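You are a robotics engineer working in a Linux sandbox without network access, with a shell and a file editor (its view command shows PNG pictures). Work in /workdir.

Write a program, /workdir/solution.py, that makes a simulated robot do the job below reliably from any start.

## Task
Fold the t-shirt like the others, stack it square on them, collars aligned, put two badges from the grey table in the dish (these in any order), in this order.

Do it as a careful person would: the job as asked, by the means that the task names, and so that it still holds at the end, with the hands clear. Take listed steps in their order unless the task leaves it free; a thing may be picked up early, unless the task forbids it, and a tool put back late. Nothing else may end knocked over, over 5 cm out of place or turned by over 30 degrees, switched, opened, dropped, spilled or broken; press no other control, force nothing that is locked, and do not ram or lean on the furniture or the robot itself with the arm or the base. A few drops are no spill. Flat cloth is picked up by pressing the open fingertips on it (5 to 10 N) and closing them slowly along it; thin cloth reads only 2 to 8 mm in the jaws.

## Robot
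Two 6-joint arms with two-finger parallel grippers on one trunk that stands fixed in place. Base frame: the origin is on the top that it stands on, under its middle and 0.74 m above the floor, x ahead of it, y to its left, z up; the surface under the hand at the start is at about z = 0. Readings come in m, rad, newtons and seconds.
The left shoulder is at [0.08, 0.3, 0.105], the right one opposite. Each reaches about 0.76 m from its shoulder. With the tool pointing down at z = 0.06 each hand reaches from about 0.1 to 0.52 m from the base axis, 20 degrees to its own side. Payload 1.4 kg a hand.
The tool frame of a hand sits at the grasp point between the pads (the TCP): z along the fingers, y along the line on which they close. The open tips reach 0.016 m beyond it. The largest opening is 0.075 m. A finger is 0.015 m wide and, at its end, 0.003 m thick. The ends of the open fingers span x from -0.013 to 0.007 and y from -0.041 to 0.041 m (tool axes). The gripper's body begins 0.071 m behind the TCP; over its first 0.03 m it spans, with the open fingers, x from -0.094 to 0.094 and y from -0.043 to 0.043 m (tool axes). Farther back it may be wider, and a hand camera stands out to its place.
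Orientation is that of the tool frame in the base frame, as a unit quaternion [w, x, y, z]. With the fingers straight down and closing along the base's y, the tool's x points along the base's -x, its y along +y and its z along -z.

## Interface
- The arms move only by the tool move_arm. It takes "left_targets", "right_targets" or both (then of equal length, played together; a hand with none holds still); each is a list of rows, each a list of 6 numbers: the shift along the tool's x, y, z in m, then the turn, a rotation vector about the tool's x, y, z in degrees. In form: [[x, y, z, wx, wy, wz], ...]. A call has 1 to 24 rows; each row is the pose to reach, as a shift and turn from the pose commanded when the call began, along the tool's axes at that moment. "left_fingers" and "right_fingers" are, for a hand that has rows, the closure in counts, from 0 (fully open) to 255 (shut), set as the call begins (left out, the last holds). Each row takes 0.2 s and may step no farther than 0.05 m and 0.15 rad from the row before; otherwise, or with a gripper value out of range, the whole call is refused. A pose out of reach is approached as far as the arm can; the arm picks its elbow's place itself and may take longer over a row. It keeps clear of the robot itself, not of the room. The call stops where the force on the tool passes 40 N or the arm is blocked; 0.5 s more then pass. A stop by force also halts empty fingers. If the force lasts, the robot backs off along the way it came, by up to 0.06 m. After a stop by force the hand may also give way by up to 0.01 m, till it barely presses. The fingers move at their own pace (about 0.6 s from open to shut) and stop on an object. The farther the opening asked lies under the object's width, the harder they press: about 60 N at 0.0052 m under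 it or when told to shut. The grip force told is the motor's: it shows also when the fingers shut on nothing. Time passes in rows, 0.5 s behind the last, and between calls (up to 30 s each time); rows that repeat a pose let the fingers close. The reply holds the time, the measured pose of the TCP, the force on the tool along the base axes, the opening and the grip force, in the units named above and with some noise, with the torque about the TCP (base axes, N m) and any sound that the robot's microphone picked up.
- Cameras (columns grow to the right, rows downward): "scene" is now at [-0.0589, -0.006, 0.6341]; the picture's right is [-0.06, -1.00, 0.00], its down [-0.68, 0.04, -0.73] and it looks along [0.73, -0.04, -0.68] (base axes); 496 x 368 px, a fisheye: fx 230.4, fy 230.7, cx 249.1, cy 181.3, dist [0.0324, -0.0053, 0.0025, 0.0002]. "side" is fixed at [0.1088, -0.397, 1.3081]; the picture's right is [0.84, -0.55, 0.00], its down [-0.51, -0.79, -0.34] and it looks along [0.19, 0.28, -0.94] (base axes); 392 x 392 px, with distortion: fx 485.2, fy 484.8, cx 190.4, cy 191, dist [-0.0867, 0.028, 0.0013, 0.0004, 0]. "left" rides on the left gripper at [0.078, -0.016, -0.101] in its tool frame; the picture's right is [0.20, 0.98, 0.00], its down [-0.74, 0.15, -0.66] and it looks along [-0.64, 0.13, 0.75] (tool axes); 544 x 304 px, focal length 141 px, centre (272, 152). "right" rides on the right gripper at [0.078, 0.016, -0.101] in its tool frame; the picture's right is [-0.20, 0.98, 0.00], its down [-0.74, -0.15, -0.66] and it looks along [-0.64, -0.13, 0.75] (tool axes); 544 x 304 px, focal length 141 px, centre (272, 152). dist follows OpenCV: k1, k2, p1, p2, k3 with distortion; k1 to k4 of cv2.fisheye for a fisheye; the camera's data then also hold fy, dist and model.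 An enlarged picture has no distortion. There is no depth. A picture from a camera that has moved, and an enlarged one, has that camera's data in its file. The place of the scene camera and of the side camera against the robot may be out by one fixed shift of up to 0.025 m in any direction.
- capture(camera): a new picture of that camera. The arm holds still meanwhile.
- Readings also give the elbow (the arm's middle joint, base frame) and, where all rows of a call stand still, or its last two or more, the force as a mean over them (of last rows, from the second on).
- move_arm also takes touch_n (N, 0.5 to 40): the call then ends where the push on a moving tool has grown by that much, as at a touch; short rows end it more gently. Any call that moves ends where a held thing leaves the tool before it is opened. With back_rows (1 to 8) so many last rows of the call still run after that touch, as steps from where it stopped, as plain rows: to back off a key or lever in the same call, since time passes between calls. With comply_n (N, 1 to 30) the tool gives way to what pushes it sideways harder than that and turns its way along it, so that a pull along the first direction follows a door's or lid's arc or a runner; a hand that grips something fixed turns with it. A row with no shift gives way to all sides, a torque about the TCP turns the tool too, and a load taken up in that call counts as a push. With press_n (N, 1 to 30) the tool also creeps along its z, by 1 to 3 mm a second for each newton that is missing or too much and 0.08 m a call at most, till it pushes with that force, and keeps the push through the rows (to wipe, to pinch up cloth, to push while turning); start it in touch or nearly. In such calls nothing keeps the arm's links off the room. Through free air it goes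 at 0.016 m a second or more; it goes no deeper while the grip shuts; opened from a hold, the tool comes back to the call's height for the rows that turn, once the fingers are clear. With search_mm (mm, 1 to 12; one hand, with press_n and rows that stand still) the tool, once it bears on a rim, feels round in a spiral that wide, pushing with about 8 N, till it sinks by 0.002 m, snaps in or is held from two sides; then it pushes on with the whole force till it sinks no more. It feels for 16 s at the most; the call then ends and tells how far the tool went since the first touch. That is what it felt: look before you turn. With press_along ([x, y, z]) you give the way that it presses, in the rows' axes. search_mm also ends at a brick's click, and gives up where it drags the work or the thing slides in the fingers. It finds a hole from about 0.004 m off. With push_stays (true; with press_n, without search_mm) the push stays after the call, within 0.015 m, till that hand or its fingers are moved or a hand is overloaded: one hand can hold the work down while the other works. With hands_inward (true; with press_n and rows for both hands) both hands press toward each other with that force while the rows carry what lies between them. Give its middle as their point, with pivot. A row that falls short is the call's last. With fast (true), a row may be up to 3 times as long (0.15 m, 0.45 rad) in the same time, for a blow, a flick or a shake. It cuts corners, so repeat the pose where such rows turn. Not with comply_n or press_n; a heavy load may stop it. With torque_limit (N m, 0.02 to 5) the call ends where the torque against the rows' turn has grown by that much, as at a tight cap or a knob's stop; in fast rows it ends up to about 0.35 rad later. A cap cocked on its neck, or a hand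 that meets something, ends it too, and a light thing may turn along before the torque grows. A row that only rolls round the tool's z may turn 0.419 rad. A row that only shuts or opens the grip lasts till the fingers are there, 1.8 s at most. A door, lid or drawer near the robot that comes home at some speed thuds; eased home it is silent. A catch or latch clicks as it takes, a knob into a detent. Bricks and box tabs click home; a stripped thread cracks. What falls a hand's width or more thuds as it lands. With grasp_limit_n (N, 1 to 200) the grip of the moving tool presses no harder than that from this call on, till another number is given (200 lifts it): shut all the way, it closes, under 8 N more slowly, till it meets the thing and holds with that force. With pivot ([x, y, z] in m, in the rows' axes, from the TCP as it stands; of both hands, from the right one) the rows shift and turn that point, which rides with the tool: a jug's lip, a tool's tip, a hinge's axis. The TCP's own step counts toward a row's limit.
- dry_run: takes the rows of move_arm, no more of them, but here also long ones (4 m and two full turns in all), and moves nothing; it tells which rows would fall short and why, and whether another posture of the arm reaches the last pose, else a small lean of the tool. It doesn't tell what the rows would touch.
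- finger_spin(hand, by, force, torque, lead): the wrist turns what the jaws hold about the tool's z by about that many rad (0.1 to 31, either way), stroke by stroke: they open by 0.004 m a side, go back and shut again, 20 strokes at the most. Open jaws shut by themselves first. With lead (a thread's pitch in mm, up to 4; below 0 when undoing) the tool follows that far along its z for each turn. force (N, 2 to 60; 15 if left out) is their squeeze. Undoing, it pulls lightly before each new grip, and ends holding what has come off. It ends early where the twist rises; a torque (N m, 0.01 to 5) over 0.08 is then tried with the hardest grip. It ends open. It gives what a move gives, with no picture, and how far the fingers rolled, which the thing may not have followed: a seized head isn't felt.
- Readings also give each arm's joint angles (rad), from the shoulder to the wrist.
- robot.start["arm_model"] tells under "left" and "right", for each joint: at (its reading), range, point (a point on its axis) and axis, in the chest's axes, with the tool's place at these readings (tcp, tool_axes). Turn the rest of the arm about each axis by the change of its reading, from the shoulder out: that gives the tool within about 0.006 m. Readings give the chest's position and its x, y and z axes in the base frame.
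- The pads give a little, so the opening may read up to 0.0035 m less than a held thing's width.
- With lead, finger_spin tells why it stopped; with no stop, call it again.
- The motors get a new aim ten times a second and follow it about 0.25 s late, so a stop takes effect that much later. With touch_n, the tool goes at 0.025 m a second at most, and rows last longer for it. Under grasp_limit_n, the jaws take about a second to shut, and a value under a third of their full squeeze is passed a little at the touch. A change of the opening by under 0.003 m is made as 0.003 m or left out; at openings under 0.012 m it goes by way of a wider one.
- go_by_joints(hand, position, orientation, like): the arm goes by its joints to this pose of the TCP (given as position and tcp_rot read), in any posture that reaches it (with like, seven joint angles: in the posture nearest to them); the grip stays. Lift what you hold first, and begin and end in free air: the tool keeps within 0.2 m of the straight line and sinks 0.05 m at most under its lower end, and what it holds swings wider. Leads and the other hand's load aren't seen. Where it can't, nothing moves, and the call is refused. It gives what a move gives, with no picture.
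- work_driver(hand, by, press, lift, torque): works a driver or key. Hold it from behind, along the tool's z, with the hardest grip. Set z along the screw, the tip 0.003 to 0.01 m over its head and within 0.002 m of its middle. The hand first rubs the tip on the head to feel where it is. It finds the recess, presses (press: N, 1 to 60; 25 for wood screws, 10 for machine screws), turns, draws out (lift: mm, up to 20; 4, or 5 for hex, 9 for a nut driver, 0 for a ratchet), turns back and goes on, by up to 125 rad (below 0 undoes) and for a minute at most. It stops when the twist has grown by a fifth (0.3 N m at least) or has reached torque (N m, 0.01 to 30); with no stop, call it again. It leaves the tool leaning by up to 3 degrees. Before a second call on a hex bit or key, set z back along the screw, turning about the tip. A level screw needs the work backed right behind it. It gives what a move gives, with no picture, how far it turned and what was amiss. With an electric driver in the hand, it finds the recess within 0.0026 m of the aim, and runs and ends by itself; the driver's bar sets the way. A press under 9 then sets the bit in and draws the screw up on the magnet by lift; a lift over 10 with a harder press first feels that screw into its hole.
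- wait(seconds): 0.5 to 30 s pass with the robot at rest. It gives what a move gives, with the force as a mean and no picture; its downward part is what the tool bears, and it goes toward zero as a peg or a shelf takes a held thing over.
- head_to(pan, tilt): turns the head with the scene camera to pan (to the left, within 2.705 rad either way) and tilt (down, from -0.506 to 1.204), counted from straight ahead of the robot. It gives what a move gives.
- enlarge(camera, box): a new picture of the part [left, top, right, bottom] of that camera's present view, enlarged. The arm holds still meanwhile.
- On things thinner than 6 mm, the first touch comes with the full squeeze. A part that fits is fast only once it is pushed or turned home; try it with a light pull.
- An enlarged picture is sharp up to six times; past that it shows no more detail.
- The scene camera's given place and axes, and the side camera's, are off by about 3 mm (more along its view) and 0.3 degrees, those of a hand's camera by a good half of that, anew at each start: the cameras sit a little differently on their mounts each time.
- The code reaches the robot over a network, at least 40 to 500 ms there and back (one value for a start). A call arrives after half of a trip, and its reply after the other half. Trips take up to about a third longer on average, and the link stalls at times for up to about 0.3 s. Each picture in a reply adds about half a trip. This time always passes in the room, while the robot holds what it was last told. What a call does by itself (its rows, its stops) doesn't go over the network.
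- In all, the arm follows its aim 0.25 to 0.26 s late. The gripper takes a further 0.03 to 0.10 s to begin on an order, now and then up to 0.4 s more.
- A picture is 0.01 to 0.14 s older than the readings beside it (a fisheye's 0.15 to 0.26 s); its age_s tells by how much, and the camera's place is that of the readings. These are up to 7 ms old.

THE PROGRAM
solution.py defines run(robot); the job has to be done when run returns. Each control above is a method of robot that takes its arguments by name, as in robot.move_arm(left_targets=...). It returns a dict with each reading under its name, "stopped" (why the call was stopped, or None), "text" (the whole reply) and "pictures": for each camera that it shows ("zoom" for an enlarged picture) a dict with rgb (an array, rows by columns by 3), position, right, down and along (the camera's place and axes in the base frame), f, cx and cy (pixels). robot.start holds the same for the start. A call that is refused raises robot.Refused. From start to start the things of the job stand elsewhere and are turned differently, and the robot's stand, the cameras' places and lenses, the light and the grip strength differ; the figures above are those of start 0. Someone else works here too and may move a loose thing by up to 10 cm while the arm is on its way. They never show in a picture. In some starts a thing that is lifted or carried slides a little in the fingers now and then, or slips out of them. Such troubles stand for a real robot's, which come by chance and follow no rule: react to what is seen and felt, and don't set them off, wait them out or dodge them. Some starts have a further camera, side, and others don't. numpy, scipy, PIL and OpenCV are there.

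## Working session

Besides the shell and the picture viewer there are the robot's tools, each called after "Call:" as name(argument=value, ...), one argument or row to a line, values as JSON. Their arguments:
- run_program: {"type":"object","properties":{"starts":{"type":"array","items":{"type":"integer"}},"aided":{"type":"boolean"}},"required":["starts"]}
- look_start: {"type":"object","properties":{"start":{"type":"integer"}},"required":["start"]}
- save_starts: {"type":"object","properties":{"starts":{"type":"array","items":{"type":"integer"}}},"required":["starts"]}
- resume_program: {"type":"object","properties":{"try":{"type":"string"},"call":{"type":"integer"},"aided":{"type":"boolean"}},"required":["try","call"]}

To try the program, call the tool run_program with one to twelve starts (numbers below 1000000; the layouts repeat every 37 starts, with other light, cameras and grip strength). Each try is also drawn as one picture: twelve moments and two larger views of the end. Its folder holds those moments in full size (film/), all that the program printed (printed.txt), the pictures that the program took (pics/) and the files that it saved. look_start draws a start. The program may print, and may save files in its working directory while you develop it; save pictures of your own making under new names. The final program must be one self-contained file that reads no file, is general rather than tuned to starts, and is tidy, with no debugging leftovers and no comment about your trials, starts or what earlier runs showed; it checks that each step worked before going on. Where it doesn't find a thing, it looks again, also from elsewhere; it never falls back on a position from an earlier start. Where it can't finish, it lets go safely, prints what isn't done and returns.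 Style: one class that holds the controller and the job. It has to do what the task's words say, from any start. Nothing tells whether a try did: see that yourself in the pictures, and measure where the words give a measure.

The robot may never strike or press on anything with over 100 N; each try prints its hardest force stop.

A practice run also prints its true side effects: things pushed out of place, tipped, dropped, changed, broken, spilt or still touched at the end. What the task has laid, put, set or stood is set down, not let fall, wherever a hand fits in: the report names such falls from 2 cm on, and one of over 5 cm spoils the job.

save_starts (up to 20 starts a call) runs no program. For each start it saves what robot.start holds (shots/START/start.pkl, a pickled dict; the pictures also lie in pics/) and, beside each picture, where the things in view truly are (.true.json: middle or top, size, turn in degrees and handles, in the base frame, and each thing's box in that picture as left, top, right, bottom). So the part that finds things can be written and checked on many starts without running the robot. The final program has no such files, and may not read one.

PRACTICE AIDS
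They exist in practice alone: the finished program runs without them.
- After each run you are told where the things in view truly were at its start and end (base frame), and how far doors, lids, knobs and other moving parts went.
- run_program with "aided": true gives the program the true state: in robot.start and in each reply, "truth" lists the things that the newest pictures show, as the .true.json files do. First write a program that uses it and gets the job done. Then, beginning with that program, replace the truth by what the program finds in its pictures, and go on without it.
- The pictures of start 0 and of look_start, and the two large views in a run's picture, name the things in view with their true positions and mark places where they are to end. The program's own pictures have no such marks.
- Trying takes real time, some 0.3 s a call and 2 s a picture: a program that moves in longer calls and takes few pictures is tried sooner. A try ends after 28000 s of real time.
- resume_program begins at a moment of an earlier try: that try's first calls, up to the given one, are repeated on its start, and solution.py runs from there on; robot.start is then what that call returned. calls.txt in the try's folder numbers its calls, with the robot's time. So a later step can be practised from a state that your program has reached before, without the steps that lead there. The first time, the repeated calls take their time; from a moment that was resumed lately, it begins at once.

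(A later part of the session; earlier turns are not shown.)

View /workdir/v/a.jpg

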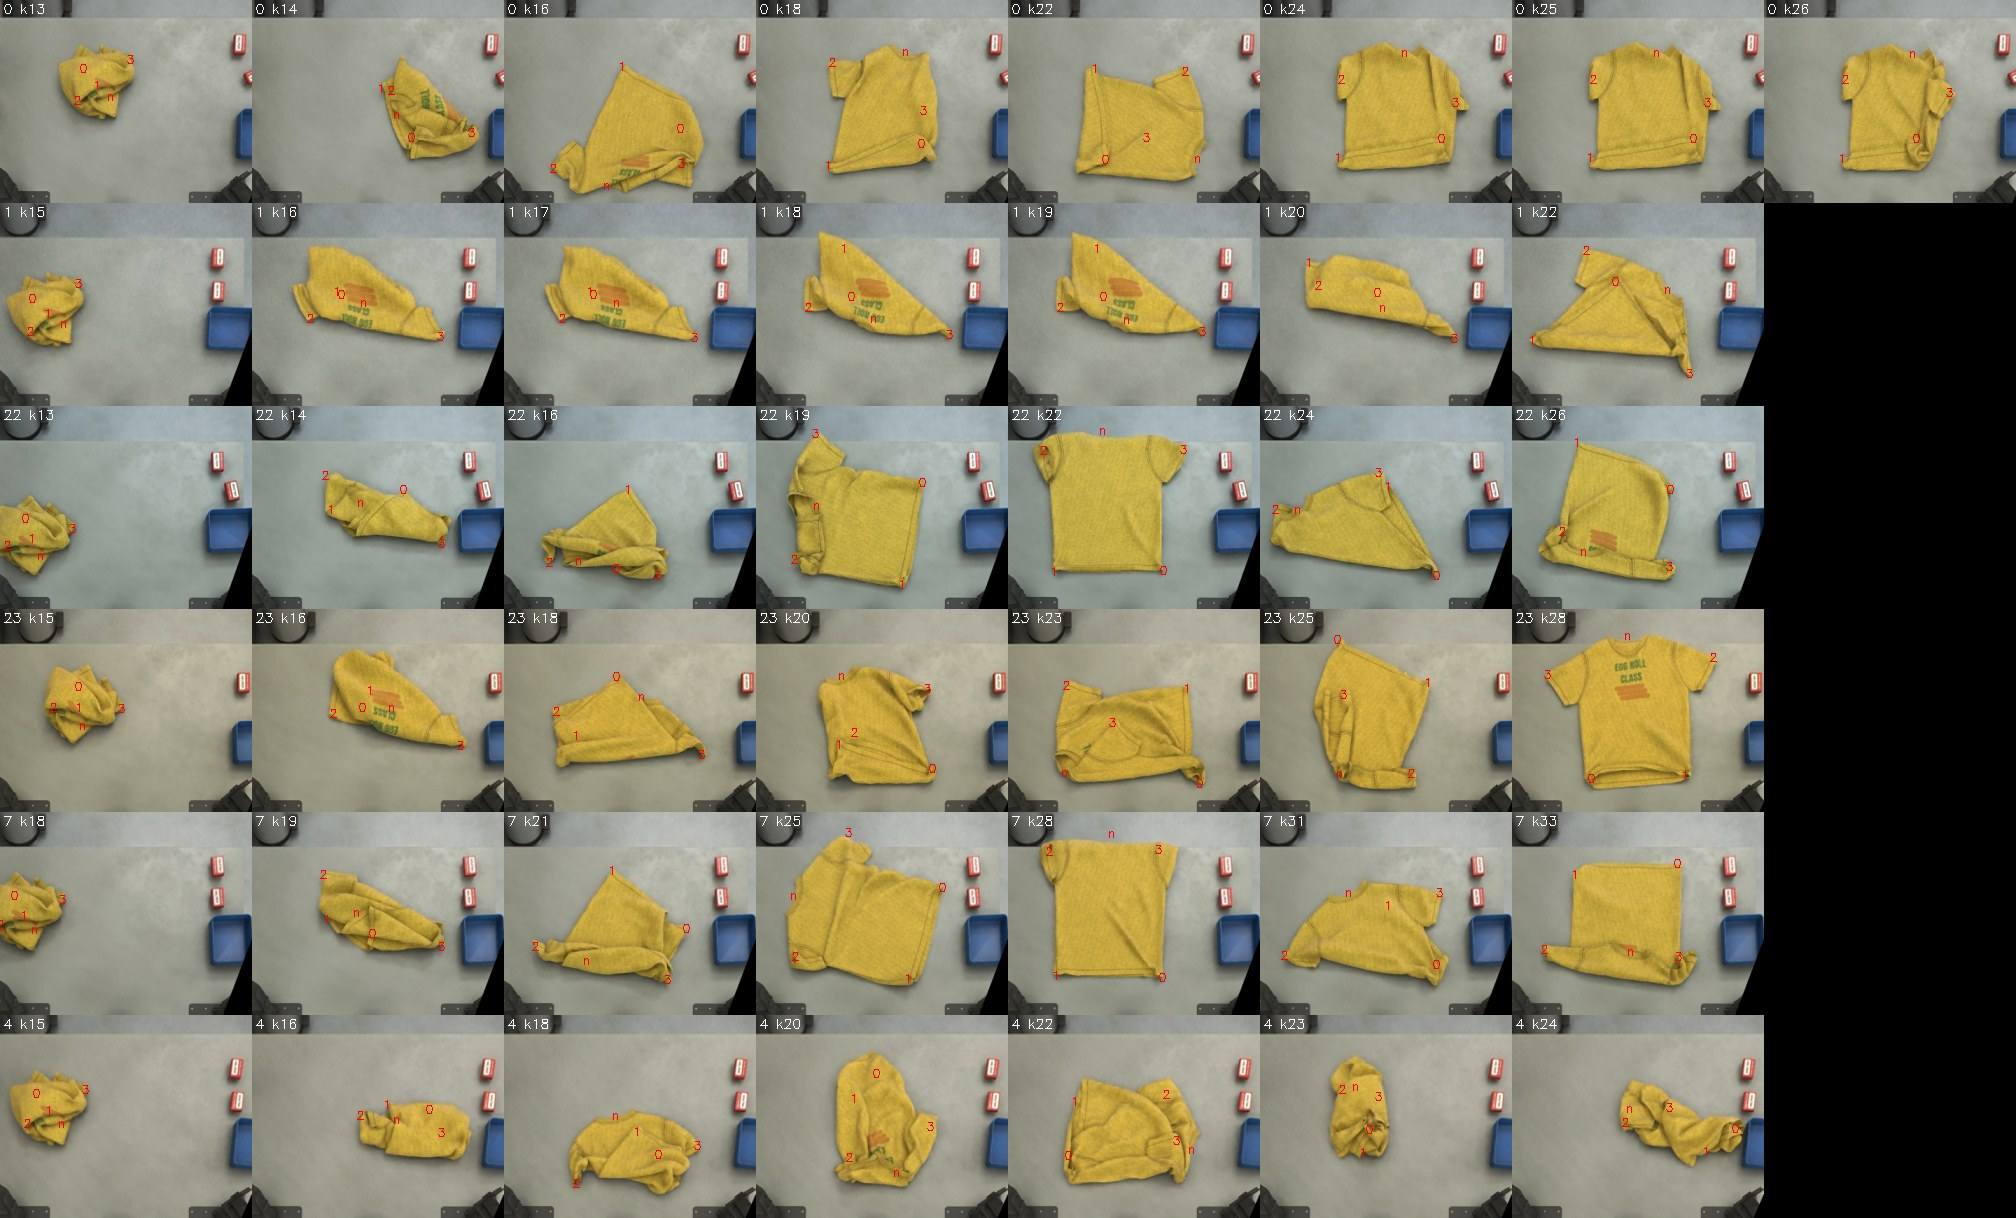

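View /workdir/v/b.jpg

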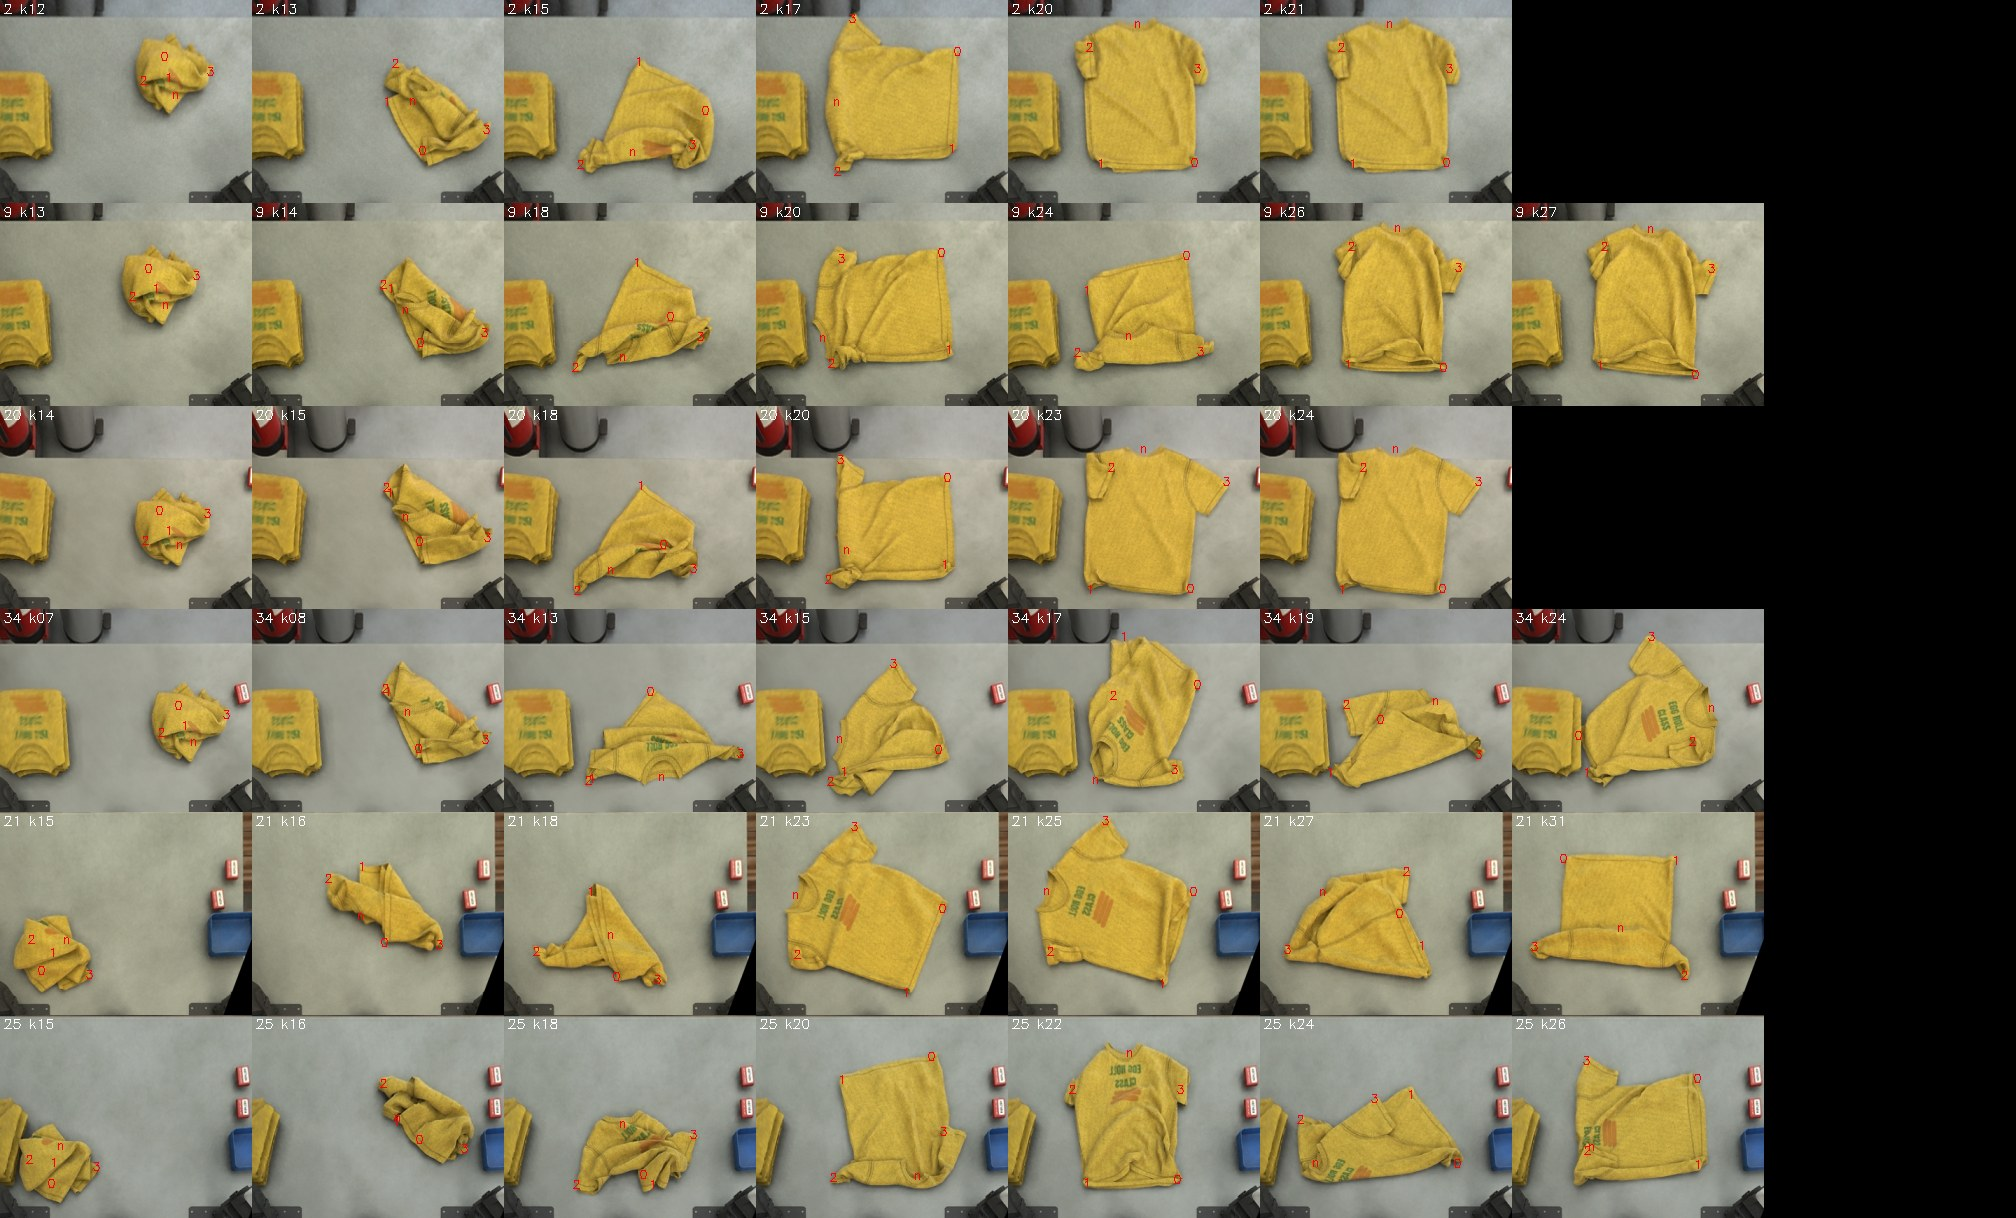

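```bash
cd /workdir/runs; for s in 2 20; do echo == $s; tail -n 12 042_start$s/log.txt | cut -c1-420; done; echo == 0; tail -n 5 042_start0/log.txt | cut -c1-300; grep survey 042_start0/log.txt; echo == 9; tail -n 24 042_start9/log.txt | cut -c1-330; echo == 1; grep -E "pair|pinch" 042_start1/log.txt | cut -c1-200 | head -12; echo; for s in 22 7 2 20 9 23 25 21 0; do echo == $s; grep -A4 -E "hem True" 042_start$s/log.txt | grep -E "pinch|yaws"| cut -c19-200 | sed 's/np.float64//g; s/\(\.[0-9][0-9][0-9][0-9]\)[0-9]*/\1/g'; done
```

```text
== 2
[  167|  948|100] side -1 ('right', 'left') [[0.325, 0.167], [0.037, 0.138]]
[  181| 1019|105] pinch r p[0.493, -0.195, 0.016] f[-3.9, -0.8, 6.1] gap0.0034 l p[0.202, -0.185, 0.028] f[1.3, -1.2, 5.9] gap0.0034
[  187| 1087|108] short : 0.0284
right_gripper_force: 0.0
right_joint angles: [0.656, 0.843, 0.0, 0.899, 1.171, 2.014, 0.281]
right_elbow: [0.2319, -0.1668, 0.2799]
left joints allow a turn about the tool's z of: [2.094, -2.094]
right joints allow a turn about the tool's z of: [1.745, 0.0]
chest position: [-0.0001, 0.0, 0.1051]
chest axes: [[1.0, 0.0, 0.0], [0.0, 1.0, 0.0], [0.0, 0.0, 1.0]]
head pan, tilt: [-0.002, 0.85]
[  187| 1087|108] failed the arm fell short
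== 20
[  180| 1043|116] side -1 ('right', 'left') [[0.329, 0.22], [0.049, 0.143]]
[  193| 1098|121] pinch r p[0.416, -0.263, 0.015] f[-0.9, 0.7, -0.1] gap0.0023 l p[0.14, -0.169, 0.027] f[0.1, 1.2, 4.4] gap0.0032
[  200| 1148|124] short nger_gap: 0.0281
right_gripper_force: 0.1
right_joint angles: [0.798, 0.845, 0.0, 0.73, 1.419, 2.082, 0.583]
right_elbow: [0.2123, -0.144, 0.28]
left joints allow a turn about the tool's z of: [2.094, 0.0]
right joints allow a turn about the tool's z of: [1.396, 0.0]
chest position: [0.0001, -0.0, 0.1049]
chest axes: [[1.0, 0.0, 0.0], [0.0, 1.0, 0.0], [0.0, 0.0, 1.0]]
head pan, tilt: [0.002, 0.85]
[  200| 1148|124] failed the arm fell short
== 0
[  307| 1725|190] folded [0.324, -0.083, 0.0] 0.0 0.204 0.201 0.927 0.006 [0.046, 0.021] 0.08299999684095383 [[0.4, -0.1, 0.02], [0.35, -0.04, 0.03], [0.3, -0.0, 0.02], [0.36, -0.19, 0.0], [0.24, -0.05, 0.0]] 190
[  316| 1736|195] pile seen [0.35, 0.474, 0.378] 0.975 []
[  316| 1736|196] push [0.021, 0.102, 4.712] [-0.055, -0.191, -0.36] [[0.0, 0.0, 1.16], [-0.02, -0.1, 1.36]]
[  320| 1739|197] stop l p[0.337, 0.584, 0.129] f[-3.8, -3.5, -2.3] gap0.0748
[  320| 1739|197] failed the arm stopped: stopped in row 14 (left hand): the arm was blocked (forearm on something outside); the commanded pose is now the measured one
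[   11|   11| 12] survey [-0.004, 0.001, -0.015] 0.596 0.684 -0.51 [0.352, 0.473, 0.323] 0.775
== 9
[  206| 1260|140] pinch l p[0.185, 0.113, 0.026] f[0.6, -6.1, 14.2] gap0.0011 r p[0.171, -0.172, 0.018] f[0.8, -0.2, 8.8] gap0.0030
[  209| 1290|142] stop l p[0.184, 0.112, 0.03] f[0.0, -0.1, 0.2] gap0.0525
[  209| 1290|142] trouble the arm stopped: stopped in row 1 (left hand): the force on the tool passed its limit at 40 N (the readings are from after the stop); the commanded pose is now the measured one
[  216| 1331|148] flat? [0.149, -0.03, -0.062] 0.01 0.998 0.0
[  216| 1331|148] seen 0.118 0.0 0.0 0.050999999046325684
[  216| 1331|148] flat? [0.149, -0.03, -0.062] 0.01 0.998 0.0
[  216| 1332|149] pair [0.179, 0.107, -0.062] [0.162, -0.17, -0.062] hem True 149
[  221| 1338|152] short hed as far as the arm can: row 1 (row 1: the arm would meet the other arm; short by 0.017 m and 0.0 rad)
left joints allow a turn about the tool's z of: [0.0, -2.793]
right joints allow a turn about the tool's z of: [2.793, -1.571]
chest position: [0.0001, 0.0, 0.105]
chest axes: [[1.0, 0.0, 0.0], [0.0, 1.0, 0.0], [0.0, 0.0, 1.0]]
head pan, tilt: [0.002, 0.848]
stops so far: 1, the hardest at 40 N
[  221| 1338|152] trouble the arm fell short
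[  222| 1339|154] short ht_joint angles: [1.038, -0.267, 0.0, 2.044, 1.367, 1.571, -0.475]
right_elbow: [0.035, -0.3431, 0.3601]
left joints allow a turn about the tool's z of: [0.0, -2.793]
right joints allow a turn about the tool's z of: [2.793, -1.571]
chest position: [0.0001, 0.0, 0.105]
chest axes: [[1.0, 0.0, 0.0], [0.0, 1.0, 0.0], [0.0, 0.0, 1.0]]
head pan, tilt: [0.002, 0.848]
stops so far: 1, the hardest at 40 N
[  222| 1339|154] failed the arm fell short
== 1
[  114|  195| 75] pinch r p[0.406, 0.13, 0.023] f[-3.8, -4.1, 1.5] gap0.0017
[  128|  298| 82] pair [0.495, 0.161, 2.424] [0.27, -0.185, -0.208] new left True 82
[  138|  344| 87] pinch l p[0.491, 0.162, 0.018] f[1.8, -0.7, 3.8] gap0.0000 r p[0.268, -0.185, 0.018] f[-1.8, -0.4, 10.0] gap0.0032
[  143|  391| 91] pinch l p[0.498, 0.156, 0.018] f[4.5, -2.4, 4.3] gap0.0000
[  149|  442| 95] pinch l p[0.501, 0.156, 0.019] f[-4.9, -0.2, 1.0] gap0.0000
[  166|  511|105] pinch r p[0.271, -0.189, 0.017] f[-1.5, -1.6, 8.3] gap0.0034
[  180|  613|112] pair [0.536, 0.146, 2.35] [0.274, -0.199, -0.758] new left True 112
[  189|  647|117] pinch l p[0.531, 0.145, 0.022] f[5.4, -2.7, 6.1] gap0.0000 r p[0.275, -0.2, 0.016] f[-1.5, -1.9, 5.5] gap0.0034
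[  195|  700|121] pinch l p[0.53, 0.143, 0.022] f[-5.9, 1.7, 1.2] gap0.0000
[  201|  749|125] pinch l p[0.531, 0.142, 0.022] f[6.5, -3.4, 5.1] gap0.0000
[  216|  819|135] pinch r p[0.287, -0.203, 0.016] f[1.1, 0.2, 5.5] gap0.0038
[  231|  920|142] pair [0.454, 0.192, 2.219] [0.271, -0.197, -0.641] new left True 142

== 22
pinch l p[0.143, -0.069, 0.021] f[0.4, 1.5, 5.2] gap0.0034 r p[0.405, -0.122, 0.019] f[0.6, -0.8, 6.1] gap0.0034
yaws {'left': (-1.5168), 'right': (0.8306)} [[-0.0, 0.0, 1.2], [-0.1, 0.59, 1.74]]
== 7
pinch l p[0.166, -0.09, 0.023] f[2.6, -2.7, 8.4] gap0.0034 r p[0.407, -0.168, 0.018] f[-3.5, -0.9, 5.4] gap0.0036
yaws {'left': (-1.5277), 'right': (0.8465)} [[-0.0, 0.0, 1.0], [-0.1, 0.59, 1.74]]
pinch l p[0.461, 0.137, 0.017] f[0.4, -1.1, 8.0] gap0.0040 r p[0.47, -0.126, 0.017] f[-1.4, 0.0, 6.3] gap0.0040
yaws {'left': (-1.5282), 'right': (1.5610)} [[-0.0, 0.0, -1.1], [-0.0, 0.0, 1.2]]
== 2
pinch l p[0.214, -0.201, 0.027] f[0.0, -3.2, 6.1] gap0.0040 r p[0.477, -0.221, 0.017] f[-3.1, -0.1, 0.8] gap0.0018
yaws {'left': (-1.7), 'right': (0.35)} [[0.3, 0.3, 0.76], [0.6, 0.06, 0.08]]
== 20
pinch l p[0.183, -0.203, 0.028] f[-0.9, -5.3, 7.0] gap0.0029 r p[0.42, -0.197, 0.016] f[0.0, 0.4, 1.6] gap0.0017
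yaws {'left': (-1.7), 'right': (0.35)} [[0.27, 0.4, 0.95], [0.6, 0.06, 0.08]]
== 9
pinch l p[0.407, 0.09, 0.017] f[2.3, -1.6, 8.0] gap0.0033 r p[0.473, -0.153, 0.016] f[0.1, 0.7, 6.2] gap0.0030
yaws {'left': (-1.6105), 'right': (1.5802)} [[-0.0, 0.0, -0.8], [-0.0, 0.0, 1.5]]
pinch l p[0.185, 0.113, 0.026] f[0.6, -6.1, 14.2] gap0.0011 r p[0.171, -0.172, 0.018] f[0.8, -0.2, 8.8] gap0.0030
== 23
pinch l p[0.527, 0.1, 0.019] f[3.7, -1.2, 7.4] gap0.0027 r p[0.426, -0.122, 0.017] f[2.5, 3.0, 8.2] gap0.0023
yaws {'left': (-1.1287), 'right': (1.5706)} [[0.21, -0.5, -1.15], [-0.0, 0.0, 0.7]]
== 25
pinch l p[0.45, 0.078, 0.019] f[-1.2, -0.5, 7.3] gap0.0040 r p[0.509, -0.159, 0.016] f[2.8, -1.1, 7.6] gap0.0035
yaws {'left': (-1.6517), 'right': (1.7)} [[0.04, -0.05, -0.9], [-0.0, 0.0, 1.8]]
== 21
pinch l p[0.493, 0.17, 0.018] f[2.4, 2.0, 6.2] gap0.0041 r p[0.494, -0.104, 0.017] f[-3.6, 1.8, 7.5] gap0.0027
yaws {'left': (-1.6005), 'right': (1.4093)} [[0.02, -0.06, -1.3], [0.1, 0.15, 1.0]]
== 0
pinch l p[0.202, -0.151, 0.026] f[-0.6, 3.9, 7.2] gap0.0064 r p[0.465, -0.136, 0.025] f[-0.3, 0.6, 5.8] gap0.0029
yaws {'left': (-1.7), 'right': (0.35)} [[0.09, 0.22, 1.19], [0.6, 0.06, 0.08]]
pinch l p[0.42, 0.103, 0.019] f[3.9, -1.0, 6.5] gap0.0046 r p[0.167, 0.126, 0.026] f[-0.3, 0.1, 5.6] gap0.0042
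yaws {'left': (-0.4580), 'right': (1.6038)} [[-0.03, -0.6, -1.62], [0.11, -0.59, -1.38]]
```

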